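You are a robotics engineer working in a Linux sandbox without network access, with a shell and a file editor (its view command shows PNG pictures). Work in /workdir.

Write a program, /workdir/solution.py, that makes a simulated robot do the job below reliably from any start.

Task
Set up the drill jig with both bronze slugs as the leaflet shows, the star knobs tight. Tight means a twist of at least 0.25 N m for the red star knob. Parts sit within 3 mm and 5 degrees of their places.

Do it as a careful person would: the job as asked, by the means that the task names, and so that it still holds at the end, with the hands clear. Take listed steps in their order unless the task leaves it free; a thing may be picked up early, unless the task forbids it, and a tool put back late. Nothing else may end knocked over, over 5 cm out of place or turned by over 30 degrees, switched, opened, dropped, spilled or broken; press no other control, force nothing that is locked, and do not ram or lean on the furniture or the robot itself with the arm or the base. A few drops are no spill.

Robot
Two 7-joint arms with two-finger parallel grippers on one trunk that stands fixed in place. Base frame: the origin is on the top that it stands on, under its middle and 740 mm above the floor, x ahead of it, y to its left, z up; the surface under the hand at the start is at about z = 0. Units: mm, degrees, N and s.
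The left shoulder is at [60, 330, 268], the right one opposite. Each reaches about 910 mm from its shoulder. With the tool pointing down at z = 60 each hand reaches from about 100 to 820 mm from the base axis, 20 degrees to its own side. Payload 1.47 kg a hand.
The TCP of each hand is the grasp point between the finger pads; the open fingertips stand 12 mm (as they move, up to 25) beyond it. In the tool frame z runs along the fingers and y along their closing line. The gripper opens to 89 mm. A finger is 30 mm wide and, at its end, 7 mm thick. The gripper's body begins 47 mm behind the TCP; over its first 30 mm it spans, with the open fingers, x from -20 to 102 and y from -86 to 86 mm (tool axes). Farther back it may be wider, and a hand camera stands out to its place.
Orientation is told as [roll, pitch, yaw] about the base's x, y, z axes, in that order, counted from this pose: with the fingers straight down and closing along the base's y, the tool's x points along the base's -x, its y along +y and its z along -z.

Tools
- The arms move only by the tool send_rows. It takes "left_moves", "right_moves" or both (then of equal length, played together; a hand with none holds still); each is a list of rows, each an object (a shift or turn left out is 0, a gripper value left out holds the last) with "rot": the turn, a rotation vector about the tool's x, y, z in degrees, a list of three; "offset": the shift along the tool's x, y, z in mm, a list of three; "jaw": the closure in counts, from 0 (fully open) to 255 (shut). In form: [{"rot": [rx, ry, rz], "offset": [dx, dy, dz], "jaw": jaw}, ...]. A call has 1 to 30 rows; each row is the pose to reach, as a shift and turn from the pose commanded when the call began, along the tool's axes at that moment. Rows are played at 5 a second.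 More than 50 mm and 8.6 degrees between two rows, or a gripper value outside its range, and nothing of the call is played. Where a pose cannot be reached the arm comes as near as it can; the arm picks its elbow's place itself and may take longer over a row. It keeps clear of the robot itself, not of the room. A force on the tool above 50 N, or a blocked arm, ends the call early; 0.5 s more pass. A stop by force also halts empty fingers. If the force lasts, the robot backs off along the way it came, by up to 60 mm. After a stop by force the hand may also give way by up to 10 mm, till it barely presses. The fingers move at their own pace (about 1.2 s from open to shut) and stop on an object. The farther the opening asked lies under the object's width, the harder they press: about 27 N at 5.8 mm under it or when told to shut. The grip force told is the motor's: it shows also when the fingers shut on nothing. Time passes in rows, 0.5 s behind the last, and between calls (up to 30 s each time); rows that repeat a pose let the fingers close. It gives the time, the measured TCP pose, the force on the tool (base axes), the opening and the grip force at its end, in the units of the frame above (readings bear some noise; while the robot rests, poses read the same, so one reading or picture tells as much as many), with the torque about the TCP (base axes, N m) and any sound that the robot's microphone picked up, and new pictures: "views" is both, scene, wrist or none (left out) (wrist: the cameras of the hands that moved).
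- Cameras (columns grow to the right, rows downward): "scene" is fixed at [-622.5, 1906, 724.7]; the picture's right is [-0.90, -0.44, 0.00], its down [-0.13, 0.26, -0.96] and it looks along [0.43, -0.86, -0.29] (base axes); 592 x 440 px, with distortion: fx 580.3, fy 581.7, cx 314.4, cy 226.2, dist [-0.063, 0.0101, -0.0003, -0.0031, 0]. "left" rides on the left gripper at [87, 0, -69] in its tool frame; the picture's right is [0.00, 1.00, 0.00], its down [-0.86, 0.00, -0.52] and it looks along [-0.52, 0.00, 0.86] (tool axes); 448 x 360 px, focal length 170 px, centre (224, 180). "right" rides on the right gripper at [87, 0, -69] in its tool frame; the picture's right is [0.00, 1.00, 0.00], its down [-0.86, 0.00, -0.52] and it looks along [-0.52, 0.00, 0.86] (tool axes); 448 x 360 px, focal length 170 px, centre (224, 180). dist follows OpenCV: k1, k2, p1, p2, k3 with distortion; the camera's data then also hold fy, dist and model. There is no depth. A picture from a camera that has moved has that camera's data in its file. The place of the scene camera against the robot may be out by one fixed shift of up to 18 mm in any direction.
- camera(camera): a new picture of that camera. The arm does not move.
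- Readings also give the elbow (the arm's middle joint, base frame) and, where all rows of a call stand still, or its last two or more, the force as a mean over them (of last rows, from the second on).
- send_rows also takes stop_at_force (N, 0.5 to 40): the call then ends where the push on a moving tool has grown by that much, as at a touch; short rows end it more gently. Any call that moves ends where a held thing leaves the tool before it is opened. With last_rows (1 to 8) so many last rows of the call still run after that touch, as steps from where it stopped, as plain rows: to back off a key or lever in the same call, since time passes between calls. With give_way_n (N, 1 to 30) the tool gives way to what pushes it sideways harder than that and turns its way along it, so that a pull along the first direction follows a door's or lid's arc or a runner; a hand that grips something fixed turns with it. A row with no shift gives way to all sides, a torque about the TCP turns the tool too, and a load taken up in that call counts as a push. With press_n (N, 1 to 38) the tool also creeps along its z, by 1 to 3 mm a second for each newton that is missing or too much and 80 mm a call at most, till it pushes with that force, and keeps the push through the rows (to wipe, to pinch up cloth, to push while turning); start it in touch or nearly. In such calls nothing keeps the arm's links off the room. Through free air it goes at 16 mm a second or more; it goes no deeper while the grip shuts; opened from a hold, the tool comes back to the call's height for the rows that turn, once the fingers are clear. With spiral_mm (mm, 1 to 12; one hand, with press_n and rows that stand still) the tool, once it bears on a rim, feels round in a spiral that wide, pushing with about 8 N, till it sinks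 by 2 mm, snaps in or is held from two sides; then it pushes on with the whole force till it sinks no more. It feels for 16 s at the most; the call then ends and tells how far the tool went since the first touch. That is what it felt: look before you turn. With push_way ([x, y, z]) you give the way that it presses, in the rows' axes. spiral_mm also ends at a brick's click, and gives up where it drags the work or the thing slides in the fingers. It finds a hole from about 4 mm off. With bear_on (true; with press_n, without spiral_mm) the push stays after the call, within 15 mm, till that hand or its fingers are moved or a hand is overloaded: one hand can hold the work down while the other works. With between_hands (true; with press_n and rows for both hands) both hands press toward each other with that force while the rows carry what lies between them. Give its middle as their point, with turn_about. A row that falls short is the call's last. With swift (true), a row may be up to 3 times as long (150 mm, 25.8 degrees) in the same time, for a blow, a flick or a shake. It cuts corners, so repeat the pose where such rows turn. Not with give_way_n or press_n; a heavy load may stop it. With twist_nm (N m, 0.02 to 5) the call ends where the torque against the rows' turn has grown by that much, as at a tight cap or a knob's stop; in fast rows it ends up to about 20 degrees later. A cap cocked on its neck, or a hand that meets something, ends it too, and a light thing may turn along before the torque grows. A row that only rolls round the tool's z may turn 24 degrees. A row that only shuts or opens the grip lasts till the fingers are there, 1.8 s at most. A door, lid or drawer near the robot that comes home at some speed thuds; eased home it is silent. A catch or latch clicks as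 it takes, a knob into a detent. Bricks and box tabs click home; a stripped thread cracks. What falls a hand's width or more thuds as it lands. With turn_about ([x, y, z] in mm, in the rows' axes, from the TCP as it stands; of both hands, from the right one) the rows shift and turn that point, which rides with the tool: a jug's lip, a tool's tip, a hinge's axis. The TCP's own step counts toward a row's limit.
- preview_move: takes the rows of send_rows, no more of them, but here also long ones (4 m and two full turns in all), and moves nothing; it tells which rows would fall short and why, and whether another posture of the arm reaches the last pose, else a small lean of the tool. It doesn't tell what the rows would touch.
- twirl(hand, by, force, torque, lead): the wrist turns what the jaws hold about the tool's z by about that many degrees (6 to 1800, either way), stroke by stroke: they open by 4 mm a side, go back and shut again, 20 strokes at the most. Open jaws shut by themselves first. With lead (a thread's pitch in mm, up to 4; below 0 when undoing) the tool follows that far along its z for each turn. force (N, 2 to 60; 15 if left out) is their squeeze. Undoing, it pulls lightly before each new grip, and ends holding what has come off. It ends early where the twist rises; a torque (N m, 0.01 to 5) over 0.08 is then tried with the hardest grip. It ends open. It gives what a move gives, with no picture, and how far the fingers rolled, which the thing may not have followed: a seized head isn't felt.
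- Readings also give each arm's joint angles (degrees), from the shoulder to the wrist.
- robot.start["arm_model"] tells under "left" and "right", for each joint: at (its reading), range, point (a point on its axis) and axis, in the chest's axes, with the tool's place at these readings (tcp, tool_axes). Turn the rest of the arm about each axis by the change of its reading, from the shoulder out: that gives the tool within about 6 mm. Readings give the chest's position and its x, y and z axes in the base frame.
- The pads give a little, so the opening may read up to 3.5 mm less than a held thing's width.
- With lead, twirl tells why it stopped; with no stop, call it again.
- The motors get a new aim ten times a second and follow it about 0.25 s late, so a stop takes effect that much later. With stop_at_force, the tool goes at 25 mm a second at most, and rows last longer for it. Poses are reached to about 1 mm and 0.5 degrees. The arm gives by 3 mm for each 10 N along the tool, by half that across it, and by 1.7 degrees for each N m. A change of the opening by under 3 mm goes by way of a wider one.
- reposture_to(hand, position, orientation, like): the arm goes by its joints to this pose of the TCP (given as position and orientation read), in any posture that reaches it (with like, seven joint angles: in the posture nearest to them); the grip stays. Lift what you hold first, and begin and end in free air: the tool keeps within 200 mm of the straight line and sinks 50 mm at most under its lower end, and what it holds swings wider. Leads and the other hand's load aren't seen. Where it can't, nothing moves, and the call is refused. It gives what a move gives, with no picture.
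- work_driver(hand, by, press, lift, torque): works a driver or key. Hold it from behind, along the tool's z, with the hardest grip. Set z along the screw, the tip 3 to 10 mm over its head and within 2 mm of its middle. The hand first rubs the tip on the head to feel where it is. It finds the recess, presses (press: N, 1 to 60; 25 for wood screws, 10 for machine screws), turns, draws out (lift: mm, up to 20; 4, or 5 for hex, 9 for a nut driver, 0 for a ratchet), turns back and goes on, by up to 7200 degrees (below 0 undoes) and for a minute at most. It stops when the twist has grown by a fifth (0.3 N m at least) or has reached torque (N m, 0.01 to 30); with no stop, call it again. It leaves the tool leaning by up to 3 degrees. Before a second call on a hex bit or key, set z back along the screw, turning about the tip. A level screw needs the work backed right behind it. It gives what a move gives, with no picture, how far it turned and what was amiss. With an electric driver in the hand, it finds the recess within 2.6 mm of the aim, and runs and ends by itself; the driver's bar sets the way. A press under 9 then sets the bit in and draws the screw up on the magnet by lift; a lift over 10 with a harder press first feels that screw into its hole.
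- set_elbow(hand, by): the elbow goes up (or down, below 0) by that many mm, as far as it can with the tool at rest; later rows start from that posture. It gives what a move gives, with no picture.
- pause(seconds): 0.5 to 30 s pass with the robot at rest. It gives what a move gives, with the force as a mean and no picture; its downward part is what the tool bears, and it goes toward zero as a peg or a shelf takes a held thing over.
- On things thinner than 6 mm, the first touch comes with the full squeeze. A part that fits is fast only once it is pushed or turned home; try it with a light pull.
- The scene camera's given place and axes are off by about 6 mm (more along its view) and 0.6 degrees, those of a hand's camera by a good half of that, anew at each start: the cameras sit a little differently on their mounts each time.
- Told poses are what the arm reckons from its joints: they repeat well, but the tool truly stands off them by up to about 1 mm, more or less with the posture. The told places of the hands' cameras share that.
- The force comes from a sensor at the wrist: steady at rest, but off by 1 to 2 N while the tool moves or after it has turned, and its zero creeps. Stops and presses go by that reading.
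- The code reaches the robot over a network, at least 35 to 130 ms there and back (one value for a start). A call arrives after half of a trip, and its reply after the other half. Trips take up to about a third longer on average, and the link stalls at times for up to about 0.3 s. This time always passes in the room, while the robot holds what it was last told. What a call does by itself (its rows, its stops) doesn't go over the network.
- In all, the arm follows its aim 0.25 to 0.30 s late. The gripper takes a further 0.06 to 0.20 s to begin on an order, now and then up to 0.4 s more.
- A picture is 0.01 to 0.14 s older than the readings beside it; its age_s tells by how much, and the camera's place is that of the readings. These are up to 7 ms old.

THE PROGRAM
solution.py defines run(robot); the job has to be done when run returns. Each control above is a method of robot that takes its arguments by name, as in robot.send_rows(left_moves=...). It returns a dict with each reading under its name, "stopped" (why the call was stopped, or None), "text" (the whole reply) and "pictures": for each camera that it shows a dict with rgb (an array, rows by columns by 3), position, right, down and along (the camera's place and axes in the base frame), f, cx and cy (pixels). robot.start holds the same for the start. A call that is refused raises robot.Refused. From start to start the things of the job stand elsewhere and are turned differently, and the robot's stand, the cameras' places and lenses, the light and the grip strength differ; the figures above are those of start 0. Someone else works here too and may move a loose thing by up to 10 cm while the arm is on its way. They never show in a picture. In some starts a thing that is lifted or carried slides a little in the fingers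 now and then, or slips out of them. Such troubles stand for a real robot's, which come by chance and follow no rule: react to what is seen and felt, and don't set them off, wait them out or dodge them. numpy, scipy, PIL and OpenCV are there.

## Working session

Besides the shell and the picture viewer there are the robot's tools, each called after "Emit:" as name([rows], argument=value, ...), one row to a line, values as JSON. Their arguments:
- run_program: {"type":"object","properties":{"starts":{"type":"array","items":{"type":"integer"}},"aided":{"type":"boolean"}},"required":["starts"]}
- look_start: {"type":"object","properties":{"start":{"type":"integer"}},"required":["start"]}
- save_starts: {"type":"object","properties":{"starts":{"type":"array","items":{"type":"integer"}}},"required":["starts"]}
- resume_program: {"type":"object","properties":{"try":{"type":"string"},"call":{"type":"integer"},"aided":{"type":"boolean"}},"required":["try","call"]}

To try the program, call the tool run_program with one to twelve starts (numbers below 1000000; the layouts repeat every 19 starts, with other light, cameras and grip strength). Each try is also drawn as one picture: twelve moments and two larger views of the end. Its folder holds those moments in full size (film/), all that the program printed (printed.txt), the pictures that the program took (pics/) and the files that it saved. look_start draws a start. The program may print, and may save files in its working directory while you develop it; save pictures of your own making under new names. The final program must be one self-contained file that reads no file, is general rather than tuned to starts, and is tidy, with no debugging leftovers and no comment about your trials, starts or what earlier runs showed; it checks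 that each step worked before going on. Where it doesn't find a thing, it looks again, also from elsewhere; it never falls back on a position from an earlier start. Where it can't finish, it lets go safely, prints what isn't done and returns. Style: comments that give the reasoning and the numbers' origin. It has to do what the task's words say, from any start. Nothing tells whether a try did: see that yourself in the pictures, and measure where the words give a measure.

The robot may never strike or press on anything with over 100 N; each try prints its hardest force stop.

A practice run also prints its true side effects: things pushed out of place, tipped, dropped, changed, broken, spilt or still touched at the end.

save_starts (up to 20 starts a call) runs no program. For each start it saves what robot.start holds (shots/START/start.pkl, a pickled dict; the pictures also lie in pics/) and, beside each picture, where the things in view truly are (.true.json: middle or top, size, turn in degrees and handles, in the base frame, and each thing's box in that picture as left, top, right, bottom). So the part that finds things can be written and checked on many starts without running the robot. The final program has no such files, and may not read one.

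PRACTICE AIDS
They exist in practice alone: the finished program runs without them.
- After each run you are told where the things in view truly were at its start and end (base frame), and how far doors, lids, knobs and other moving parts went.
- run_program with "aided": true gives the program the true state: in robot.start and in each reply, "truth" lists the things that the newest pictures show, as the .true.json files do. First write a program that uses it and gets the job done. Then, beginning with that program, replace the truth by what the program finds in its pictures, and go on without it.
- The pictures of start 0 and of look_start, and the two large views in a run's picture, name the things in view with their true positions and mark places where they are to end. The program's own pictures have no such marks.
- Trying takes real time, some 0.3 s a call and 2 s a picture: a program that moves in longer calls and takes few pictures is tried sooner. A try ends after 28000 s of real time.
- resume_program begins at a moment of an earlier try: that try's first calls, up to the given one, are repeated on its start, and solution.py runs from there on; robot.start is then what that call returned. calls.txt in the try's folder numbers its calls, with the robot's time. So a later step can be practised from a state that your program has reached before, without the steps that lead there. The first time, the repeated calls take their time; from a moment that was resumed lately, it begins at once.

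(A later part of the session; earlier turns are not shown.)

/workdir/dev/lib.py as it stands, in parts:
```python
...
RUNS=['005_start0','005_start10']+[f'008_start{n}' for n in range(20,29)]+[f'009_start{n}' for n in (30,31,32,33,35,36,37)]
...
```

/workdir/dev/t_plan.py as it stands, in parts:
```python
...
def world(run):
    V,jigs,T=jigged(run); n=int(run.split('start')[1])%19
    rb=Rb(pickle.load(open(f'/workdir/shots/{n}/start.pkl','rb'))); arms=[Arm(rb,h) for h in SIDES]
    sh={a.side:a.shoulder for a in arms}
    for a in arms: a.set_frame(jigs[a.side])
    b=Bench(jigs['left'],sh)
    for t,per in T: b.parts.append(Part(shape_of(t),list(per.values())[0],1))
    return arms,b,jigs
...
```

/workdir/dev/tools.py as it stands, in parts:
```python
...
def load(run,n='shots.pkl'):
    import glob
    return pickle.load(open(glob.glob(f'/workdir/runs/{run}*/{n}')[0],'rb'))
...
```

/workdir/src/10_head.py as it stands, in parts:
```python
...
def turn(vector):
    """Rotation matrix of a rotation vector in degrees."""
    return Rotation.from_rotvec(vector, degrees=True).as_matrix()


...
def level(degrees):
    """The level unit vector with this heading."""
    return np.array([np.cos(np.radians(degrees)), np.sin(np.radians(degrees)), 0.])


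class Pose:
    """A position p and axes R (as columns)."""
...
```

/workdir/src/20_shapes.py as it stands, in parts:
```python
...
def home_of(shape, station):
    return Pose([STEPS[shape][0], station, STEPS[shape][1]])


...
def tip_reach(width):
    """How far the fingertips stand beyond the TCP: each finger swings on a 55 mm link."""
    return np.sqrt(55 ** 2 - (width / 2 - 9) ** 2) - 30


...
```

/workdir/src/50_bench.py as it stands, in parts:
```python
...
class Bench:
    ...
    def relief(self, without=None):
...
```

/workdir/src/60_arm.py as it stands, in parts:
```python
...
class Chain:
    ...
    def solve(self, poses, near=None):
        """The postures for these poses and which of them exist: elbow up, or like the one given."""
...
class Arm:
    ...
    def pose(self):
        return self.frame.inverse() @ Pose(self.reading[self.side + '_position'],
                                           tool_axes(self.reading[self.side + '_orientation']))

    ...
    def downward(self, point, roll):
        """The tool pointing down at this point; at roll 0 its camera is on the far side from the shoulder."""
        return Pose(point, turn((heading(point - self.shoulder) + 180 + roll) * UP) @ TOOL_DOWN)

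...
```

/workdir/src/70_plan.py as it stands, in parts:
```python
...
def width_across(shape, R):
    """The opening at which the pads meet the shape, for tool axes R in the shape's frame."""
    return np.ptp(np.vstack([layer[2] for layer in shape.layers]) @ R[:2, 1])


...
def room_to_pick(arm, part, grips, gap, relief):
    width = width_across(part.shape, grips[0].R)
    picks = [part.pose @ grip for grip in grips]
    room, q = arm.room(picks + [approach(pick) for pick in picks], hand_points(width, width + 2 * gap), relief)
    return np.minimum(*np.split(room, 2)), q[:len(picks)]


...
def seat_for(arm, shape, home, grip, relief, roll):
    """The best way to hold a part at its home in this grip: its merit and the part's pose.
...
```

```bash
cd /workdir && cat src/50_bench.py src/60_arm.py
```

```text
# ---------------------------------------------------------------------------- the bench

SURVEYED = np.array([(-400., -415.), (230., 415.)])     # the kit board and the bench round it
TALLEST_LOOSE = BOARD_TOP + PILLAR.height + 2           # what may stand anywhere, seen or not
PARK_HEADING = {'left': 160., 'right': -160.}           # an idle arm points back, out of the way


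class Part:
    """A part and where it was last seen; station is set once it is home."""

    def __init__(self, shape, pose, sureness):
        self.shape, self.sureness, self.station = shape, sureness, None
        self.put(pose)

    def put(self, pose):
        either_way_up = self.shape in (SLUG, LEAF, WASHER)
        self.pose = pose @ Pose([0, 0, 0], turn([180, 0, 0])) if either_way_up and pose.axis[2] < 0 else pose


class Relief:
    """A map of heights. It has no overhangs, so a hand that is clear of it can leave straight up."""

    LOW, STEP = np.array([-800., -1200.]), 2.
    CELLS = raster(np.arange(LOW[0], 400, STEP), np.arange(LOW[1], 1200, STEP), 0)

    def __init__(self, heights, prisms):
        """prisms: (points whose hull is the footprint, height) to stand on the given heights."""
        canvas = np.zeros(self.CELLS.shape[:2], np.float32)
        for points, height in sorted(prisms, key=lambda prism: prism[1]):
            corners = np.int32(((points[:, 1::-1] - self.LOW[::-1]) / self.STEP).round())
            cv2.fillConvexPoly(canvas, cv2.convexHull(corners), float(height))
        self.grown = {0: np.maximum(np.float32(heights), canvas)}

    def under(self, points, margin):
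        """The greatest height within margin of each point."""
        if margin not in self.grown:
            size = 1 + 2 * int(margin / self.STEP)
            self.grown[margin] = cv2.dilate(self.grown[0], cv2.getStructuringElement(cv2.MORPH_ELLIPSE, (size, size)))
        cell = np.int32((points[..., :2] - self.LOW) / self.STEP + 0.5).clip(0, np.array(self.CELLS.shape[:2]) - 1)
        return self.grown[margin][cell[..., 0], cell[..., 1]]


class Bench:
    """What is known of the work area."""

    def __init__(self, jig, shoulders):
        """jig: its frame as seen from the robot's base; shoulders: by side, in the base frame."""
        self.parts = []
        x, y = Relief.CELLS[..., 0], np.abs(Relief.CELLS[..., 1])
        heights = ground_height(Relief.CELLS)
        # Beyond the board's ends stand other people's things; 150 mm clears a tub or a box.
        heights[(y > SURVEYED[1, 1]) & (x > -260)] = 150
        leaflet = np.minimum((x - LEAFLET_X) * np.tan(np.radians(60)), LEAFLET_TOP)
        heights = np.where((y < LEAFLET_HALF) & (x > LEAFLET_X), leaflet, heights)
        heights[x > LEAFLET_X + 195] = 1000                 # the wall right behind the leaflet
        # The robot itself: the camera mast's foot, clamp and pole, then each arm's flange and
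        # column, and the housing that juts out at right angles to the parked arm.
        own = [(circle(54), 60), (rectangle(100, 32, -38), 125), (rectangle(200, 30, -185), 1000)]
        for side, shoulder in shoulders.items():
            housing = shoulder + 75 * level(PARK_HEADING[side] - np.copysign(90, PARK_HEADING[side]))
            own += [(circle(65, *shoulder[:2]), 20), (circle(56, *shoulder[:2]), 1000), (circle(50, *housing[:2]), 1000)]
        self.fixed = Relief(heights, HOLDERS + [(stud.skin + at.p, STUD_TOP) for stud, at in STUDS]
                            + [(jig.inner(raised(outline, 0)), height) for outline, height in own])
        self.posts = jig.inner([ORIGIN.p, *shoulders.values()])

    def relief(self, without=None):
        prisms = []
        for part in self.parts:
            pose = part.pose if part.station is None else home_of(part.shape, part.station)
            for low, high, outline, _ in part.shape.layers if part is not without else ():
                points = pose.outer(np.vstack([raised(outline, low), raised(outline, high)]))
                prisms.append((points, points[:, 2].max()))
        return Relief(self.fixed.grown[0], prisms)

    def loose(self, shape):
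        return sorted((part for part in self.parts if part.shape is shape and part.station is None),
                      key=lambda part: -part.sureness)

    def placed(self, shape):
        return {part.station: part for part in self.parts if part.shape is shape and part.station is not None}

    def built(self):
        """The shapes that stand on the jig, with their poses."""
        return STUDS + [(part.shape, part.pose) for part in self.parts if part.station is not None]

    def ground(self, points):
        """The height of what a loose part would lie on at these points."""
        heights = ground_height(points)
        for leaf in self.placed(LEAF).values():
            heights[(np.abs(points - leaf.pose.p)[..., :2] < [55, 14]).all(-1)] = leaf.pose.p[2] + LEAF.height / 2
        return heights

    def taken(self, point):
        """Whether no loose part can be here."""
        return bool((point[0] > LEAFLET_X and abs(point[1]) < LEAFLET_HALF) or point[0] > LEAFLET_X + 190
                    or np.linalg.norm((self.posts - point)[:, :2], axis=1).min() < 58)

    def note(self, fit):
        """Enters a part that was seen, or updates the known one that it must be."""
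        for part in self.parts:
            if part.shape is fit.shape and np.linalg.norm((part.pose.p - fit.pose.p)[:2]) < part.shape.radius + 6:
                if part.station is None:
                    part.put(fit.pose)
                    part.sureness = fit.sureness
                return part
        self.parts.append(Part(fit.shape, fit.pose, fit.sureness))
        return self.parts[-1]


# ---------------------------------------------------------------------------- the arms

MARGINS = (2, 4, 8, 12)                 # mm of room round the hand, from just enough to plenty
OPEN = 89.


def stacked(poses):
    return np.array([pose.p for pose in poses]), np.array([pose.R for pose in poses])


class Chain:
    """An arm's kinematics in a given frame, for many postures at once."""

    def __init__(self, start, side, frame):
        model, to_frame = start['arm_model'][side], frame.inverse()
        chest = to_frame @ Pose(start['chest position'], np.transpose(start['chest axes']))
        self.points, self.axes = chest.outer(model['point']), unit(np.array(model['axis']) @ chest.R.T)
        self.tool = to_frame @ Pose(start[side + '_position'], tool_axes(start[side + '_orientation']))
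        self.at, self.ahead = np.array(model['at']), heading(chest.R[:, 0])
        # Keep off the joints' ends, off the stretched elbow and off the straight or folded wrist.
        self.limits = np.array(model['range']) + [5, -5]
        self.limits[3, 1], self.limits[5] = 140, (15, 140)

    def forward(self, q):
        """The tool's positions and axes, and the joints' points and axes."""
        R, t, points, axes = np.tile(np.eye(3), (len(q), 1, 1)), np.zeros((len(q), 3)), [], []
        for i in range(7):
            points.append(R @ self.points[i] + t)
            axes.append(R @ self.axes[i])
            step = turn(axes[-1] * (q[:, i, None] - self.at[i]))
            R, t = step @ R, np.einsum('nij,nj->ni', step, t - points[-1]) + points[-1]
        return R @ self.tool.p + t, R @ self.tool.R, np.stack(points, 1), np.stack(axes, 1)

    def solve(self, poses, near=None):
        """The postures for these poses and which of them exist: elbow up, or like the one given."""
        p, R = stacked(poses)
        if near is None:
            wrist = heading(p - 200 * R[:, :, 2] - self.points[0])
            q, sense = np.tile([0., 10, 0, 80, 0, 70, 0], (len(p), 1)), np.sign(self.axes[0, 2])
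            q[:, 0] = sense * (wrist - self.ahead)
            q[:, 6] = sense * (270 - heading(R[:, :, 1]) + wrist)
        else:
            q = np.tile(near, (len(p), 1))
        free = [0, 1, 3, 4, 5, 6]
        for _ in range(25):
            at, tool, points, axes = self.forward(q)
            miss = np.hstack([p - at, 200 * np.radians(turn_of(R @ tool.transpose(0, 2, 1)))])
            J = np.concatenate([np.cross(axes, at[:, None] - points), 200 * axes], 2)[:, free]
            step = np.degrees(np.linalg.solve(J @ J.transpose(0, 2, 1) + 100 * np.eye(6), J @ miss[..., None])[..., 0])
            q[:, free] += step / np.maximum(1, np.abs(step).max(1, keepdims=True) / 25)
            if np.abs(step).max() < 0.05:
                break
        q = (q + 180) % 360 - 180
        within = ((q > self.limits[:, 0]) & (q < self.limits[:, 1])).all(1)
        return q, (np.linalg.norm(miss, axis=1) < 1) & (within | (near is not None))

    def wrist_is_clear(self, q, relief):
        """Checks the wrist's housing and the forearm, as balls of 50 mm, against the relief."""
        _, _, points, axes = self.forward(q)
        wrist, forearm = points[:, 5], unit(points[:, 3] - points[:, 5])
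        balls = np.stack([wrist - 50 * axes[:, 5], wrist + 50 * axes[:, 5], wrist + 90 * forearm], 1)
        return (balls[..., 2] - 60 > relief.under(balls, 50)).all(1)


class Dropped(Trouble):
    pass


class Arm:
    """One arm. Its poses are in the jig's frame as this arm reckons it."""

    def __init__(self, robot, side):
        self.robot, self.side, self.reading = robot, side, robot.start
        self.mount, self.tint = ORIGIN, None
        self.load = None                # the part that it holds,
        self.held = None                # that part's pose in the tool's frame,
        self.held_width = None          # and the opening at which it was gripped
        self.missed = []                # poses that the robot turned out not to reach
        self.set_frame(ORIGIN)

    def set_frame(self, frame):
        self.frame, self.chain = frame, Chain(self.robot.start, self.side, frame)
        self.shoulder = self.chain.points[0] * [1, 1, 0]

    @property
    def pose(self):
        return self.frame.inverse() @ Pose(self.reading[self.side + '_position'],
                                           tool_axes(self.reading[self.side + '_orientation']))

    @property
    def width(self):
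        return self.reading[self.side + '_gripper_width']

    @property
    def joints(self):
        return np.array(self.reading[self.side + '_joint angles'], float)

    def skin(self):
        points = hand_points(self.width, self.width)
        return np.vstack([points, self.held.outer(self.load.shape.skin)]) if self.load else points

    def view(self, picture):
        view = View(picture, self.frame, self.pose, self.width, self.mount)
        if self.tint is not None:
            view.sort_colours(self.tint)
        return view

    def look(self):
        return self.view(self.robot.camera(camera=self.side)['pictures'][self.side])

    def call(self, control, **arguments):
        """Runs one of the robot's controls and returns why it stopped early, or None."""
        self.reading = getattr(self.robot, control)(**arguments)
        if self.load and self.width < self.held_width / 2:
            raise Dropped(f'the {self.load.shape.name} left the fingers')
        return self.reading['stopped']

    def rows(self, rows, **options):
        return self.call('send_rows', **{self.side + '_moves': rows}, **options)

    def grip(self, width):
        """Opens to this width, or shuts with the full squeeze for 0."""
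        if abs(width - self.width) > 1:
            self.rows([{'jaw': jaw_for(width)}] * 2)

    def release(self, width):
        self.load = None
        self.grip(width)

    def follow(self, poses, touch=None):
        """Takes the tool through these poses. With touch (N) it stops at a touch and returns True."""
        for first in range(0, len(poses), 20):      # 20 rows turn by under 180 degrees
            start, stretch = self.pose, poses[first:first + 20]
            rows = [{'offset': start.inner(pose.p).tolist(), 'rot': turn_of(start.R.T @ pose.R).tolist()}
                    for pose in stretch + stretch[-1:]]
            stopped = self.rows(rows, **{'stop_at_force': touch} if touch else {})
            if 'short by' in self.reading['text'] and np.linalg.norm(self.pose.step_to(stretch[-1])) > 4:
                self.missed.append(poses[-1])
                raise Trouble('the arm fell short')
            if stopped and touch:
                return True
            if stopped:
                raise Trouble(f'the arm was stopped: {stopped}')
        return False

    def line(self, *goals, touch=None):
        poses = [self.pose]
        for goal in goals:
            start, step = poses[-1], poses[-1].step_to(goal)
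            count = int(max(np.linalg.norm(step[:3]) / 40, np.linalg.norm(step[3:]) / 8)) + 1
            poses += [start.nudged(step * (k + 1) / count) for k in range(count)]
        return self.follow(poses[1:], touch)

    def room(self, poses, skin, relief):
        """For each pose the widest margin that the hand has (0 if it can't be there), and the posture."""
        p, R = stacked(poses)
        points = np.float32(p)[:, None] + np.float32(skin) @ np.float32(R).transpose(0, 2, 1)
        room, q, clear = np.zeros(len(p)), np.zeros((len(p), 7)), np.arange(len(p))
        for margin in MARGINS:
            clear = clear[(points[clear, :, 2] > relief.under(points[clear], margin) - 0.2).all(1)]
            room[clear] = margin
        for pose in self.missed:
            room[(np.linalg.norm((p - pose.p)[:, :2], axis=1) < 30) & ((R * pose.R).sum((1, 2)) > 2.9)] = 0
        clear = np.flatnonzero(room)
        if len(clear):
            q[clear], exists = self.chain.solve([poses[i] for i in clear])
            room[clear] *= exists & self.chain.wrist_is_clear(q[clear], relief)
        return room, q

    def overhead(self, p, R, skin, relief, margin):
        """How far the tool would have to rise at these poses to pass safely over everything."""
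        points = p[..., None, :] + skin @ np.swapaxes(R, -1, -2)
        return (np.maximum(relief.under(points, margin), TALLEST_LOOSE) + 8 - points[..., 2]).max(-1)

    def safely_over(self, pose, skin, relief):
        """The pose, raised as far as needed; beside a wall or a column a slim margin has to do."""
        rises = [self.overhead(pose.p, pose.R, skin, relief, margin) for margin in (12, 2, 0)]
        return pose.shifted(UP * max(next((rise for rise in rises if rise < 300), 100), 0))

    def route(self, start, goal, skin, relief):
        """Postures on a clear way between two poses, the lowest and most direct that there is.

        The way is straight between postures, which keeps the wrist's roll off its ends. Where a
        column is in the way, the hand comes out into the open to turn.
        """
        def out_front(pose):
            spoke = (pose.p - self.shoulder) * [1, 1, 0]
            return Pose(self.shoulder + 330 * unit(unit(spoke) + unit(-self.shoulder)) + pose.p * UP, pose.R)

        ways = [[goal], [out_front(goal), goal], [out_front(start), goal], [out_front(start), out_front(goal), goal]]
        for margin, way, cruise in itertools.product((10, 2), ways, (0, 135, 165, 200, 250, 320)):
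            stops = [pose.at_height(max(pose.p[2], cruise)) for pose in [start] + way]
            first, found = self.chain.solve(stops[:1], self.joints)
            rest, exist = self.chain.solve(stops[1:])
            if found.all() and exist.all():
                q = np.vstack([first, rest])
                q = np.vstack([np.linspace(a, b, 2 + int(np.abs(b - a).max() / 2.5)) for a, b in zip(q, q[1:])])
                p, R = self.chain.forward(q)[:2]
                if self.overhead(p, R, skin, relief, margin).max() < 5 and self.chain.wrist_is_clear(q, relief).all():
                    return stops[0], q, stops[-1]
        self.missed.append(goal)
        raise Trouble('no clear way was found')

    def swing(self, q, end):
        """Goes along these postures by the joints, which also keeps the elbow where it belongs."""
        # The robot wants each stretch near a straight line, so the shoulder turns 45 degrees at most.
        progress = np.cumsum(np.abs(np.diff(q, axis=0, prepend=q[:1])) @ [1, 1, 0, 0.5, 0, 0, 0]) // 45
        corners = np.flatnonzero((np.diff(progress) > 0) | (np.abs(np.diff(q, axis=0)).max(1) == 0))
        for i in [*corners[corners < len(q) - 3], len(q) - 1]:
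            pose = self.frame @ (end if i == len(q) - 1 else Pose(*(x[0] for x in self.chain.forward(q[i:i + 1])[:2])))
            stopped = self.call('reposture_to', hand=self.side, position=pose.p.tolist(),
                                orientation=orientation_of(pose.R).tolist(), like=q[i].tolist())
            if stopped:
                raise Trouble(f'the arm was stopped: {stopped}')

    def glide(self, q, end):
        """Goes along these postures by rows, gently enough to carry a part."""
        poses, way = [self.pose], [Pose(p, R) for p, R in zip(*self.chain.forward(q)[:2])][1:-1] + [end]
        for here, ahead in zip(way, way[1:]):
            step = poses[-1].step_to(ahead)
            if np.linalg.norm(step[:3]) > 38 or np.linalg.norm(step[3:]) > 7.9:
                poses.append(here)
        self.line(*poses[1:], end)

    def travel(self, goal, relief):
        """Goes to the goal, or to the lowest safe place straight above it."""
        skin = self.skin()
        goal = self.safely_over(goal, skin, relief)
        for last_resort in (False, True):
            first, q, last = self.route(self.safely_over(self.pose, skin, relief), goal, skin, relief)
            if first.p[2] > self.pose.p[2] + 1:
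                self.line(first)
            try:
                (self.glide if bool(self.load) != last_resort else self.swing)(q, last)
                break
            except (self.robot.Refused, Trouble) as failure:
                if last_resort or isinstance(failure, Dropped) or self.reading['stopped']:
                    self.missed.append(goal)
                    raise failure if isinstance(failure, Trouble) else Trouble(str(failure))
        if last.p[2] > goal.p[2] + 1:
            self.line(goal)

    def rise(self, relief):
        self.line(self.safely_over(self.pose, self.skin(), relief))

    def downward(self, point, roll):
        """The tool pointing down at this point; at roll 0 its camera is on the far side from the shoulder."""
        return Pose(point, turn((heading(point - self.shoulder) + 180 + roll) * UP) @ TOOL_DOWN)

    def park(self, relief):
        goal = self.downward(self.shoulder + 450 * level(self.chain.ahead + PARK_HEADING[self.side]) + 300 * UP, 0)
        if np.linalg.norm(self.pose.p - goal.p) > 20:
            self.travel(goal, relief)
```

```bash
cd /workdir && cat src/70_plan.py dev/t_plan.py dev/lib.py dev/tools.py
```

```text
# ---------------------------------------------------------------------------- planning grips

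# How far above a part's bottom the fingertips go, to clear what the part is set into.
GRIP_HEIGHT = {PILLAR: 25, RING: 14, SLUG: 18, LEAF: 2, GUIDE: 12, WASHER: 0.7, KNOB: 12}
# The turns about its axis at which a part can be gripped: a knob on its flats, a leaf on its sides.
GRIP_SPINS = {LEAF: (0, 180), KNOB: range(0, 360, 60)}
SLANTS = range(-30, 76, 15)             # the tool's lean; it is the camera that goes down or up


def spun(degrees):
    return Pose([0, 0, 0], turn(degrees * UP))


def pitched(degrees):
    return Pose([0, 0, 0], turn([0, degrees, 0]))


def width_across(shape, R):
    """The opening at which the pads meet the shape, for tool axes R in the shape's frame."""
    return np.ptp(np.vstack([layer[2] for layer in shape.layers]) @ R[:2, 1])


class Plan:
    """A way to pick a part up, and where to put it down if it can't go home in that grip."""

    def __init__(self, merit, arm, part, grip, gap, aside=None):
        self.merit, self.arm, self.part, self.aside = merit, arm, part, aside
        self.pick, self.width = part.pose @ grip, width_across(part.shape, grip.R)
        self.opening = self.width + 2 * gap
        self.before = approach(self.pick)


def approach(pick):
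    """Where the last stretch to a grip begins: as nearly above as the pads' planes allow."""
    closing = pick.R[:, 1]
    return pick.shifted(30 * unit(UP - closing * closing[2]))


def room_to_pick(arm, part, grips, gap, relief):
    width = width_across(part.shape, grips[0].R)
    picks = [part.pose @ grip for grip in grips]
    room, q = arm.room(picks + [approach(pick) for pick in picks], hand_points(width, width + 2 * gap), relief)
    return np.minimum(*np.split(room, 2)), q[:len(picks)]


def ease(room, q):
    """The merit of a pose: room round the hand, and joints well within their travel."""
    strain = np.maximum(0, np.abs(q - [0, 0, 0, 60, 0, 75, 0]) - [999, 999, 999, 45, 60, 40, 130]).sum(1)
    return np.where(room > 0, 4 * np.log2(np.maximum(room, 1)) - strain / 8, -np.inf)


def seat_for(arm, shape, home, grip, relief, roll):
    """The best way to hold a part at its home in this grip: its merit and the part's pose.

    A round part may be turned at will; the wrist should then stay near the given roll.
    """
    width = width_across(shape, grip.R)
    homes = [home @ spun(spin) for spin in ((0,) if shape is LEAF else range(0, 360, 15))]
    room, q = arm.room([each @ grip for each in homes], hand_points(width, width + 10), relief)
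    # A knob is turned to and fro afterwards, so there the wrist starts in the middle of its travel.
    merit = ease(room, q) - (np.abs(q[:, 6]) / 10 if shape is KNOB else np.abs(q[:, 6] - roll) / 90)
    return merit.max(), homes[merit.argmax()]


def direct_plan(arm, part, home, relief):
    """The best grip along the part's axis in which this arm can take it home, or None."""
    shape, best = part.shape, None
    if part.pose.tilt > 35:
        return None
    for gap, higher in itertools.product((7, 3.5), (0, 2, 4, 6)):
        tips = GRIP_HEIGHT[shape] + higher - shape.height / 2
        if tips > shape.widest[1] - 3.9 or (best and best.merit > 12 - 0.8 * higher - (7 - gap)):
            continue
        grips = [Pose([along, 0, tips + tip_reach(width_across(shape, R))], R)
                 for spin in GRIP_SPINS.get(shape, range(0, 360, 15)) for R in [turn(spin * UP) @ TOOL_DOWN]
                 for along in ((0, -12, 12, -24, 24) if shape is LEAF else (0,))]
        room, q = room_to_pick(arm, part, grips, gap, relief)
        merits = ease(room, q) - 0.8 * higher - (7 - gap) - np.abs(q[:, 6]) / 120 - [abs(g.p[0]) / 6 for g in grips]
        for k in np.argsort(-merits)[:10 if shape is LEAF else 1]:
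            if merits[k] > (best.merit if best else -np.inf) and seat_for(arm, shape, home, grips[k], relief, 0)[0] > -np.inf:
                best = Plan(merits[k], arm, part, grips[k], gap)
    return best


def slanted_grip(shape, width, pitch, slant, goal, clearance):
    """Where the pads hold a part best if it is picked at one pitch and put down at another.

    The part's y is the closing line. Returns the merit, the grip, and how far the part then has to
    fall because a fingertip reaches the ground first; or None.
    """
    R = turn([0, slant - pitch, 0]) @ TOOL_DOWN
    across, along = R[:, 0], R[:, 2]
    span = np.arange(-30., 30.1)
    tips = raster(span, span, 0).reshape(-1, 3)[:, [0, 2, 1]]
    corners = tips[:, None] + FINGER_HALF * np.array([across, -across])
    at_pick, at_goal = ((corners @ up[2]).min(1) + shape.lowest(up) for up in (pitched(pitch).R, pitched(goal).R))
    fall = np.maximum(0, 1.5 - at_goal)
    # The pads touch a round part along a line. Their outer 1.5 mm are left for errors.
    line = np.arange(shape.widest[0] + 0.5, shape.widest[1])[:, None] * UP
    sideways, deep = (line - tips[:, None]) @ across, (tips[:, None] - line) @ along
    touching = (np.abs(sideways) < FINGER_HALF - 1.5) & (deep > 1.5) & (deep < 32)
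    length = touching.sum(1)
    inset = (touching * np.minimum(np.minimum(deep, FINGER_HALF - np.abs(sideways)), 8)).sum(1) / np.maximum(length, 1)
    lever = np.abs(touching @ line[:, 2]) / np.maximum(length, 1)
    under_palm = tips @ along - (shape.skin @ along).min() < tip_reach(width) + BODY_BACK - 6
    usable = (at_pick > clearance) & (fall <= (12 if goal else 0)) & (length >= 4) & under_palm
    merit = np.where(usable, 0.6 * np.minimum(length, 16) + inset - 0.4 * fall - 0.15 * lever, -np.inf)
    k = merit.argmax()
    return (merit[k], Pose(tips[k] - tip_reach(width) * along, R), fall[k]) if usable[k] else None


def free_spots(arm, part, relief):
    """Level, open places near a part where it can stand and be picked up again with ease."""
    spots = raster(np.arange(-330., 100, 25), np.arange(-350., 351, 25), 0).reshape(-1, 3)
    spots[:, 2] = ground_height(spots)
    rim = spots[:, None] + raised(circle(part.shape.reach + 8), 0)
    reach = np.linalg.norm((spots - arm.shoulder)[:, :2], axis=1)
    usable = (ground_height(rim) == spots[:, 2:]).all(1) & (spots[:, 2] < BASE_TOP) & (reach > 260) & (reach < 620)
    open_to = [relief.under(rim, margin).max(1) <= spots[:, 2] + 0.1 for margin in (12, 30)]
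    cost = np.linalg.norm(spots - part.pose.p, axis=1) + 150 * ~open_to[1] + 300 * (relief.under(spots, 110) > 140)
    return [spots[k] for k in np.argsort(cost) if usable[k] and open_to[0][k]][:40]


def spot_for(arm, part, grip, goal, fall, relief):
    """The best tool pose to put a part down at this pitch, with its merit."""
    width, lying = width_across(part.shape, grip.R), pitched(goal)
    spots = free_spots(arm, part, relief)
    for first in range(0, len(spots), 8):
        poses = [Pose(spot + (part.shape.lowest(lying.R) + fall) * UP) @ spun(spin) @ lying @ grip
                 for spot in spots[first:first + 8] for spin in range(0, 360, 30)]
        room, q = arm.room(poses, hand_points(width, width + 14), relief)
        merit = ease(room, q) - np.abs(q[:, 6]) / 120 - np.arange(len(poses)) / 100
        if merit.max() > 6 or (merit.max() > -np.inf and first + 8 >= len(spots)):
            return merit.max(), poses[merit.argmax()]
    return -np.inf, None


def turning_plan(arm, part, relief):
    """A slanted grip in which this arm can stand the part up in the open, or None.

    The hand can lean about 100 degrees in all, so a part that is upside down is first laid down.
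    """
    shape, options, known = part.shape, [], {}
    if 30 < part.pose.tilt < 150 and shape is not LEAF:
        level_line = heading(part.pose.R.T @ np.cross(UP, part.pose.axis))
        spins = (level_line - 90, level_line + 90)
    else:
        spins = GRIP_SPINS.get(shape, range(0, 360, 15))
    for gap, clearance in ((7, 1.5), (4, 1.5), (7, 5), (7, 9.5)):
        choices = []
        for spin in spins:
            R = (part.pose @ spun(spin)).R
            pitch = round(np.degrees(np.arctan2(-R[2, 0], R[2, 2])))
            width = width_across(shape, turn(spin * UP))
            for slant, goal in itertools.product(SLANTS, (0,) if abs(pitch) < 135 else (-90, 90)):
                final = (slant + goal - pitch + 180) % 360 - 180
                if -36 < final < 81:
                    key = pitch, slant, goal, clearance
                    if key not in known:
                        known[key] = slanted_grip(shape, width, *key)
                    if known[key]:
                        merit, grip, fall = known[key]
                        choices.append((merit - (abs(slant) + abs(final)) / 30, spun(spin) @ grip, grip, goal, fall, key))
        if choices:
            room, q = room_to_pick(arm, part, [choice[1] for choice in choices], gap, relief)
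            options += [(choice[0] + extra - (7 - gap) / 2, gap, *choice[1:])
                        for choice, extra in zip(choices, ease(room, q)) if extra > -np.inf]
    best, spots = None, {}
    for merit, gap, grip, unspun, goal, fall, key in sorted(options, key=lambda option: -option[0]):
        if key not in spots and len(spots) < 6:
            spots[key] = spot_for(arm, part, unspun, goal, fall, relief)
            if merit + spots[key][0] > (best.merit if best else -np.inf):
                best = Plan(merit + spots[key][0], arm, part, grip, gap, spots[key][1])
    return best


def viewpoints(arm, point, relief, height=0):
    """Two tool poses from which the camera sees a point from nearby, about at right angles."""
    poses = [Pose([*(point + back * R[:, 0])[:2], max(point[2] + 95, 115) + height + up], R)
             for yaw in range(0, 360, 20) for R in [turn(yaw * UP) @ TOOL_DOWN]
             for back in (-60, 0, 55, 110) for up in (0, 45)]
    skin = hand_points(OPEN, OPEN)
    room, q = arm.room(poses, skin, relief)
    eyes = np.array([pose.outer(CAMERA_AT) for pose in poses])
    sight = point + np.linspace(0.15, 0.9, 30)[:, None, None] * (eyes - point)
    usable = ((room >= 8) & (arm.overhead(*stacked(poses), skin, relief, 8) < 1)
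              & (sight[..., 2] > relief.under(sight, 8)).all(0))
    rays = unit(eyes - point)
    # The camera sees best along its own axis, 31 degrees off the vertical, where nothing glares.
    cost = (np.linalg.norm(eyes - point, axis=1) + 2 * np.abs(np.degrees(np.arccos(rays[:, 2])) - 29)
            + 0.15 * np.abs(q[:, 6] - arm.joints[6]) + np.where(usable, 0, np.inf))
    apart = np.degrees(np.arccos(np.clip(rays @ rays.T, -1, 1)))
    pairs = cost[:, None] + cost + 8 * np.maximum(0, 38 - apart) + 0.2 * np.abs(q[:, 6, None] - q[:, 6])
    if not np.isfinite(pairs.min()):
        return []
    return [poses[k] for k in sorted(np.unravel_index(pairs.argmin(), pairs.shape), key=lambda k: cost[k])]
exec(open('/workdir/dev/lib.py').read())
class Rb:
    def __init__(s,st): s.start=st
def world(run):
    V,jigs,T=jigged(run); n=int(run.split('start')[1])%19
    rb=Rb(pickle.load(open(f'/workdir/shots/{n}/start.pkl','rb'))); arms=[Arm(rb,h) for h in SIDES]
    sh={a.side:a.shoulder for a in arms}
    for a in arms: a.set_frame(jigs[a.side])
    b=Bench(jigs['left'],sh)
    for t,per in T: b.parts.append(Part(shape_of(t),list(per.values())[0],1))
    return arms,b,jigs
def slant(p): return round(np.degrees(np.arctan2(p.R[2,0],-p.R[2,2])))
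if __name__=='__main__':
  for run in RUNS[int(sys.argv[1])::2]:
    arms,b,jigs=world(run); t0=time.time(); out=[]
    for shape in STEPS:
        for part,st in zip(sorted(b.loose(shape),key=lambda p:p.pose.p[1]),STATIONS):
            for it in range(4):
                rel=b.relief(part); home=home_of(shape,st)
                P=[p for a in arms for p in [direct_plan(a,part,home,rel)] if p] or [p for a in arms for p in [turning_plan(a,part,rel)] if p]
                where=f'{shape.name.split()[-1]}@{np.round(jigs["left"].outer(part.pose.p)[:2]).astype(int).tolist()}/{part.pose.tilt:.0f}'
                if not P: out.append('NO PLAN '+where); break
                p=max(P,key=lambda p:p.merit)
                if len(viewpoints(p.arm,part.pose.p,rel))<2: out.append('NO VIEW '+where)
                if p.aside is None:
                    if p.merit<9: out.append(f'tight {where} {p.merit:.1f} {p.arm.side[0]}')
                    break
                out.append(f'turn {where} {p.arm.side[0]} {slant(p.pick)}>{slant(p.aside)} m{p.merit:.0f}')
                new=p.aside@p.pick.inverse()@part.pose
                part.put(new.at_height(ground_height(new.p)+shape.lowest(new.R)))
            part.station=st
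    print(run[4:],f'{time.time()-t0:.0f}s','; '.join(out),flush=True)
import sys,glob,time; sys.path.insert(0,'/workdir/dev')
from tools import load,sheet,pickle
for f in sorted(glob.glob('/workdir/src/*.py')): exec(compile(open(f).read(),f,'exec'))
np.set_printoptions(precision=2,suppress=True,linewidth=200)
I0=Pose([0,0,0])
def view_of(p,mount=I0,frame=I0):
    h=p['hand']; st=p['state']
    v=View(p,frame,frame.inverse()@Pose(st[h+'_position'],tool_axes(st[h+'_orientation'])),st[h+'_gripper_width'],mount); v.tag=p['tag']; v.side=h; v.truth=p.get('truth'); return v
def start_views(st): return [view_of(dict(st['pictures'][h],hand=h,state=st,tag='start')) for h in SIDES]
def vcrop(v,X,half=35,size=280,P=(),col=(255,0,255)):
    u,w=v.project(np.array(X,float)); k=size/(2*half)
    im=cv2.warpAffine(np.uint8(v.rgb),np.array([[-k,0,size/2+k*u],[0,-k,size/2+k*w]]),(size,size),flags=cv2.INTER_CUBIC)
    if len(P):
        for q in (np.array([u,w])-v.project(P))*k+size/2: cv2.circle(im,(int(q[0]*8),int(q[1]*8)),5,col,-1,cv2.LINE_AA,3)
    return im
def dataset(run):
    s=load(run); B=[t for p in s for t in p['truth'] or [] if t['name']=='jig base'][0]['centre']
    jig0=Pose([B[0]+4,B[1]-5,0],turn(1.5*UP)); cal={}
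    for h in SIDES:
        V=[view_of(p) for p in s if p['hand']==h and p['tag']=='cal']
        cal[h]=calibrate(V,jig0) if V else (Pose([B[0],B[1],0]),I0,0)
    things=[]
    for p in s:
        for t in p['truth'] or []:
            if not any(o['name']==t['name'] and np.linalg.norm(np.subtract(o['centre'],t['centre']))<15 for o in things): things.append(t)
    return [view_of(p,cal[p['hand']][1]) for p in s],cal,B,things
RUNS=['005_start0','005_start10']+[f'008_start{n}' for n in range(20,29)]+[f'009_start{n}' for n in (30,31,32,33,35,36,37)]
SH={'pillar':PILLAR,'ring':RING,'slug':SLUG,'leaf':LEAF,'guide':GUIDE,'washer':WASHER,'knob':KNOB}
def shape_of(t): return SH.get(t['name'].split()[-1])
def true_pose(t,az=None):
    sh=shape_of(t); R=turn((t['yaw']+(90 if sh is LEAF else 0))*UP)
    if t['tilt']>1 and az is not None: R=turn(t['tilt']*level(az+90))@R
    return Pose(t['centre'],R)
def closes(run):
    V,cal,B,things=dataset(run); out=[]
    for t in things:
        vs=[v for v in V if isinstance(v.tag,tuple) and v.tag[1]['name']==t['name'] and np.linalg.norm(np.subtract(v.tag[1]['centre'],t['centre']))<5]
        if vs: out.append((t,vs,cal[vs[0].side][0].p-[B[0],B[1],0]))
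    return out
_cal=None
def cached(run):
    """views (calibrated), jigs per side, B, [(truth, {side: Pose})]"""
    global _cal,_truth
    if _cal is None: _cal=pickle.load(open('/workdir/dev/cal.pkl','rb')); _truth=pickle.load(open('/workdir/dev/truth.pkl','rb'))
    c=_cal[run]; jigs={h:Pose(c[h][0],c[h][1]) for h in SIDES}
    V=[view_of(p,Pose(c[p['hand']][2],c[p['hand']][3])) for p in load(run)]
    return V,jigs,[(t,{h:Pose(p[0],p[1]) for h,p in per.items()}) for t,per in _truth[run]]

def jigged(run):
    """everything in the jig's frame"""
    V,jigs,T=cached(run); c=_cal[run]; jigs={h:j.flattened() for h,j in jigs.items()}
    tint={h:board_tint([v for v in V if v.side==h and v.tag=='cal'],jigs[h]) for h in SIDES}
    V=[view_of(p,Pose(c[p['hand']][2],c[p['hand']][3]),jigs[p['hand']]) for p in load(run)]
    for v in V: v.sort_colours(tint[v.side])
    return V,jigs,[(t,{h:jigs[h].inverse()@p for h,p in per.items()}) for t,per in T]
import pickle,cv2,numpy as np
def load(run,n='shots.pkl'):
    import glob
    return pickle.load(open(glob.glob(f'/workdir/runs/{run}*/{n}')[0],'rb'))
def proj(p,X):
    d=np.asarray(X,float)-p['position']; w=d@p['along']
    return np.stack([d@p['right']/w*p['f']+p['cx'],d@p['down']/w*p['f']+p['cy']],-1)
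def crop(p,X,half=45,size=330):
    u,v=proj(p,X); k=size/(2*half)
    M=np.array([[-k,0,size/2+k*u],[0,-k,size/2+k*v]])
    return cv2.warpAffine(p['rgb'],M,(size,size),flags=cv2.INTER_CUBIC)
def sheet(ims,cols,name='/workdir/v/a.png',labels=None):
    ims=[np.ascontiguousarray(i).copy() for i in ims]
    if labels:
        for i,l in zip(ims,labels): cv2.putText(i,str(l),(3,14),0,0.45,(255,255,0),1)
    while len(ims)%cols: ims.append(ims[0]*0)
    cv2.imwrite(name,np.vstack([np.hstack(ims[i:i+cols]) for i in range(0,len(ims),cols)])[:,:,::-1])
```

```bash
cd /workdir && cat > dev/t_dbg.py <<'E'
exec(open('/workdir/dev/t_plan.py').read().split("if __name__")[0])
arms,b,jigs=world(RUNS[3])
for a in arms:
    print(a.side,a.chain.limits.T,a.chain.at,a.chain.axes, a.chain.ahead)
    pt=a.shoulder+400*level(0 )+60*UP
    poses=[a.downward(pt,r) for r in range(-180,180,30)]
    q,ok=a.chain.solve(poses); print(np.c_[q,ok])
for part in b.parts[:14]:
    rel=b.relief(part)
    s=''
    for a in arms:
        sh=part.shape; tips=GRIP_HEIGHT[sh]-sh.height/2
        grips=[Pose([0,0,tips+tip_reach(width_across(sh,R))],R) for spin in GRIP_SPINS.get(sh,range(0,360,30)) for R in [turn(spin*UP)@TOOL_DOWN]]
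        room,q=room_to_pick(a,part,grips,7,rel)
        s+=f' {a.side} {room.astype(int)} seat {seat_for(a,sh,home_of(sh,50),grips[0],rel,0)[0]:.1f}'
    print(part.shape.name,part.pose.p,round(part.pose.tilt),s)
E
OMP_NUM_THREADS=1 python3 dev/t_dbg.py
```

```text
left [[-170. -111. -170.    2. -170.   15. -170.]
 [ 170.  113.  170.  140.  170.  140.  170.]] [  61.21  -24.34  -23.47  124.58   -9.55   78.06 -138.26] [[ 0.    0.   -1.  ]
 [ 0.87  0.48  0.  ]
 [ 0.2  -0.36 -0.91]
 [ 0.63  0.76 -0.16]
 [-0.73  0.65  0.21]
 [ 0.66  0.75 -0.  ]
 [ 0.    0.    1.  ]] 0.1603793797600081
[[   0.15    4.71    0.    143.18    0.03   32.14  179.99    0.  ]
 [   0.14    4.7     0.    143.2     0.05   32.11 -150.04    0.  ]
 [   0.14    4.68    0.    143.23    0.06   32.09 -120.04    0.  ]
 [   0.15    4.67    0.    143.25    0.05   32.06  -90.02    0.  ]
 [   0.16    4.67    0.    143.26    0.02   32.04  -59.99    0.  ]
 [   0.17    4.67    0.    143.26   -0.01   32.04  -29.95    0.  ]
 [   0.18    4.68    0.    143.24   -0.05   32.05    0.09    0.  ]
 [   0.19    4.69    0.    143.22   -0.07   32.07   30.11    0.  ]
 [   0.18    4.71    0.    143.19   -0.07   32.1    60.11    0.  ]
 [   0.18    4.72    0.    143.17   -0.06   32.13   90.1     0.  ]
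 [   0.17    4.72    0.    143.16   -0.04   32.14  120.06    0.  ]
 [   0.15    4.72    0.    143.16   -0.     32.15  150.02    0.  ]]
right [[-170. -111. -170.    2. -170.   15. -170.]
 [ 170.  113.  170.  140.  170.  140.  170.]] [  60.26  -35.34  -24.1   128.    -13.68   85.06 -138.57] [[ 0.    0.    1.  ]
 [-0.87  0.49  0.  ]
 [-0.28 -0.5   0.82]
 [-0.63  0.74  0.24]
 [ 0.74  0.67 -0.09]
 [-0.67  0.74  0.  ]
 [-0.    0.   -1.  ]] 0.5402679218954715
[[  -0.54    4.67    0.    143.21    0.06   32.14  179.97    0.  ]
 [  -0.55    4.68    0.    143.2     0.03   32.16  149.98    0.  ]
 [  -0.56    4.68    0.    143.2     0.     32.17  120.      0.  ]
 [  -0.56    4.69    0.    143.19   -0.03   32.16   90.03    0.  ]
 [  -0.56    4.7     0.    143.18   -0.05   32.15   60.05    0.  ]
 [  -0.55    4.7     0.    143.18   -0.06   32.13   30.06    0.  ]
 [  -0.55    4.7     0.    143.18   -0.05   32.11    0.06    0.  ]
 [  -0.54    4.7     0.    143.19   -0.03   32.09  -29.95    0.  ]
 [  -0.53    4.69    0.    143.2     0.     32.08  -59.97    0.  ]
 [  -0.53    4.69    0.    143.21    0.03   32.09  -90.      0.  ]
 [  -0.53    4.68    0.    143.21    0.06   32.1  -120.02    0.  ]
 [  -0.54    4.67    0.    143.22    0.06   32.12 -150.03    0.  ]]
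seat ring [-132.35  -12.21   17.84] 0  left [12 12 12 12 12 12 12 12 12 12 12 12] seat 10.1 right [0 0 0 0 0 0 0 0 0 0 0 0] seat 11.4
slug [ 98.52 -25.88  25.31] 0  left [ 0  4 12  4  0  4  0  0  0  0  0  4] seat 10.4 right [ 0  4 12  0  0  4  0  0  0  0  0  4] seat 11.4
rest pillar [ 38.96 322.59  37.94] 0  left [0 0 0 0 0 0 0 0 0 0 0 0] seat 11.9 right [0 0 0 0 0 0 0 0 0 0 0 0] seat 12.9
jig leaf [-25.12 328.88  13.74] 1  left [0 0] seat 6.2 right [0 0] seat 8.1
drill guide [-84.57 278.12  18.68] 0  left [0 0 0 0 0 0 0 0 0 0 0 0] seat 10.5 right [2 0 0 0 0 0 2 0 0 0 0 0] seat 11.6
washer [-155.65  175.13   16.88] 0  left [0 0 0 0 0 0 0 0 0 0 0 0] seat 8.8 right [4 4 4 4 4 0 4 4 4 4 4 4] seat 9.9
seat ring [-126.85 -314.66   19.48] 0  left [12 12 12  8 12 12 12 12 12  0  0  0] seat 10.1 right [0 0 0 0 0 0 0 0 0 0 0 0] seat 11.4
slug [-231.7    -2.11   17.44] 0  left [0 0 0 0 0 0 0 0 0 0 0 0] seat 10.4 right [0 0 0 0 0 0 0 0 0 0 0 0] seat 11.4
rest pillar [-190.32 -274.98   39.28] 0  left [ 0 12 12 12 12 12 12 12 12 12 12  0] seat 11.9 right [0 0 0 0 0 0 0 0 0 0 0 0] seat 12.9
jig leaf [  71.08 -176.47   13.6 ] 0  left [12 12] seat 6.2 right [12 12] seat 8.1
drill guide [-191.76 -166.47   19.03] 0  left [12  8  2  4  2 12 12  8  2  4  0 12] seat 10.5 right [0 0 0 0 0 0 0 0 0 0 0 0] seat 11.6
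washer [-155.07 -175.37   16.8 ] 0  left [0 0 4 4 0 0 0 0 4 4 0 0] seat 8.8 right [0 0 0 0 0 0 0 0 0 0 0 0] seat 9.9
star knob [-222.95  181.72   11.32] 0  left [0 0 0 0 0 0] seat 11.1 right [12 12 12 12 12 12] seat 12.6
star knob [-223.17  -96.64   14.27] 57  left [0 0 0 0 0 0] seat 11.1 right [0 0 0 0 0 0] seat 12.6
```

```bash
cd /workdir && cat > dev/t_dbg.py <<'E'
exec(open('/workdir/dev/t_plan.py').read().split("if __name__")[0])
arms,b,jigs=world(RUNS[3])
a=arms[0]
print(a.robot.start['arm_model']['left']['range'])
for z in (15,100,300):
    rs=list(range(150,850,50))
    poses=[a.downward(a.shoulder+r*level(0)+z*UP,0) for r in rs]
    q,ok=a.chain.solve(poses); print(z);print(np.c_[rs,q[:,[1,3,5]],ok].T.round().astype(int))
s=load(RUNS[3])
Q=np.array([p['state'][p['hand']+'_joint angles'] for p in s]); print(Q.min(0),Q.max(0))
E
OMP_NUM_THREADS=1 python3 dev/t_dbg.py; cat dev/kin.py
```

```text
[[-175.0, 175.0], [-116.0, 118.0], [-175.0, 175.0], [-3.0, 181.0], [-175.0, 175.0], [-95.0, 178.0], [-175.0, 175.0]]
15
[[ 150  200  250  300  350  400  450  500  550  600  650  700  750  800]
 [ -47  -22  -11   -2    5   12   19   26   33   41   50   63   70   76]
 [-166 -177  173  164  154  144  133  122  109   96   79   55   43   32]
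 [  33   19   17   18   21   24   28   32   38   44   51   62   65   70]
 [   0    0    0    0    0    0    1    1    1    1    1    1    0    0]]
100
[[ 150  200  250  300  350  400  450  500  550  600  650  700  750  800]
 [ -78  -51  -34  -21  -10   -1    7   15   24   33   43   57   70   75]
 [-174  179  170  161  152  142  131  120  108   94   77   52   28   21]
 [  72   53   44   40   39   39   41   44   49   54   61   71   80   78]
 [   0    0    0    0    0    0    1    1    1    1    1    1    0    0]]
300
[[150 200 250 300 350 400 450 500 550 600 650 700 750 800]
 [-69 -57 -46 -35 -25 -15  -6   4  14  26  42  65  67  68]
 [151 148 143 137 129 121 111 100  87  71  44   6   5   5]
 [ 98  90  83  79  76  74  74  76  78  83  93 108 104 101]
 [  0   0   0   1   1   1   1   1   1   1   1   0   0   0]]
[ -24.7  -50.5  -43.1  104.6  -35.6   41.1 -134.4] [ 82.1  24.9  44.2 173.4  31.1  65.  135.3]
def turns(axis, degrees):
    return Rot.from_rotvec(axis * np.radians(degrees)[..., None]).as_matrix()

class Chain:
    def __init__(self, start, side):
        model = start['arm_model'][side]
        chest, axes = np.array(start['chest position']), np.array(start['chest axes'])
        self.at, self.limits = np.array(model['at']), np.array(model['range'])
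        self.points = np.array(model['point']) @ axes + chest
        self.axes = np.array(model['axis']) @ axes
        self.axes /= np.linalg.norm(self.axes, axis=1, keepdims=True)
        self.tcp = np.array(start[side + '_position']); self.tool = Rof(start[side + '_orientation'])
        self.sense = np.sign(self.axes[0, 2])
    def forward(self, q):
        R, t = np.tile(np.eye(3), (len(q), 1, 1)), np.zeros((len(q), 3))
        points, axes = [], []
        for i in range(7):
            axes.append(R @ self.axes[i]); points.append(R @ self.points[i] + t)
            step = turns(axes[-1], q[:, i] - self.at[i])
            R, t = step @ R, np.einsum('nij,nj->ni', step, t - points[-1]) + points[-1]
        return R @ self.tcp + t, R @ self.tool, np.stack(points, 1), np.stack(axes, 1)
    def solve(self, p, R, q):
        q = np.array(q, float); free = [0, 1, 3, 4, 5, 6]
        for _ in range(25):
            at, tool, points, axes = self.forward(q)
            miss = np.hstack([p - at, 200 * Rot.from_matrix(R @ tool.transpose(0, 2, 1)).as_rotvec()])
            J = np.concatenate([np.cross(axes, at[:, None] - points), 200 * axes], 2)[:, free]
            step = np.degrees(np.linalg.solve(J @ J.transpose(0, 2, 1) + 100 * np.eye(6), J @ miss[..., None])[..., 0])
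            q[:, free] += step / np.maximum(1, np.abs(step).max(1, keepdims=True) / 25)
        return (q + 180) % 360 - 180, np.linalg.norm(miss, axis=1)
    def seed(self, p, R):
        d = p[:, :2] - self.points[0, :2]; phi = np.degrees(np.arctan2(d[:, 1], d[:, 0]))
        yaw = np.degrees(np.arctan2(-R[:, 0, 1], R[:, 1, 1]))
        q = np.tile([0., 10, 0, 120, 0, 55, 0], (len(p), 1))
        q[:, 0] = self.sense * phi; q[:, 6] = self.sense * (180 - (yaw - phi) % 360)
        return q
def repose(a,h,p,o):
    c=Chain(a.r.start,h); R=Rof(o); p=np.array(p,float)
    q,e=c.solve(p[None],R[None],c.seed(p[None],R[None]))
    t=a.last['time_s']
    a.last=a.r.reposture_to(hand=h,position=list(p),orientation=list(map(float,o)),like=list(q[0])); a.cmd[h]=(p,R)
    if a.verbose: print('repose',round(a.last['time_s']-t,1),'s err',np.round(a.pose(h)[0]-p,1),np.round(q[0]),np.round(np.array(a.last[h+'_joint angles'])-q[0]))
def jaw(w): return int(round(np.clip(255*(1-w/89),0,255)))
def tip(w): return 12+np.sqrt(55**2-(w/2-9)**2)-42.04
```

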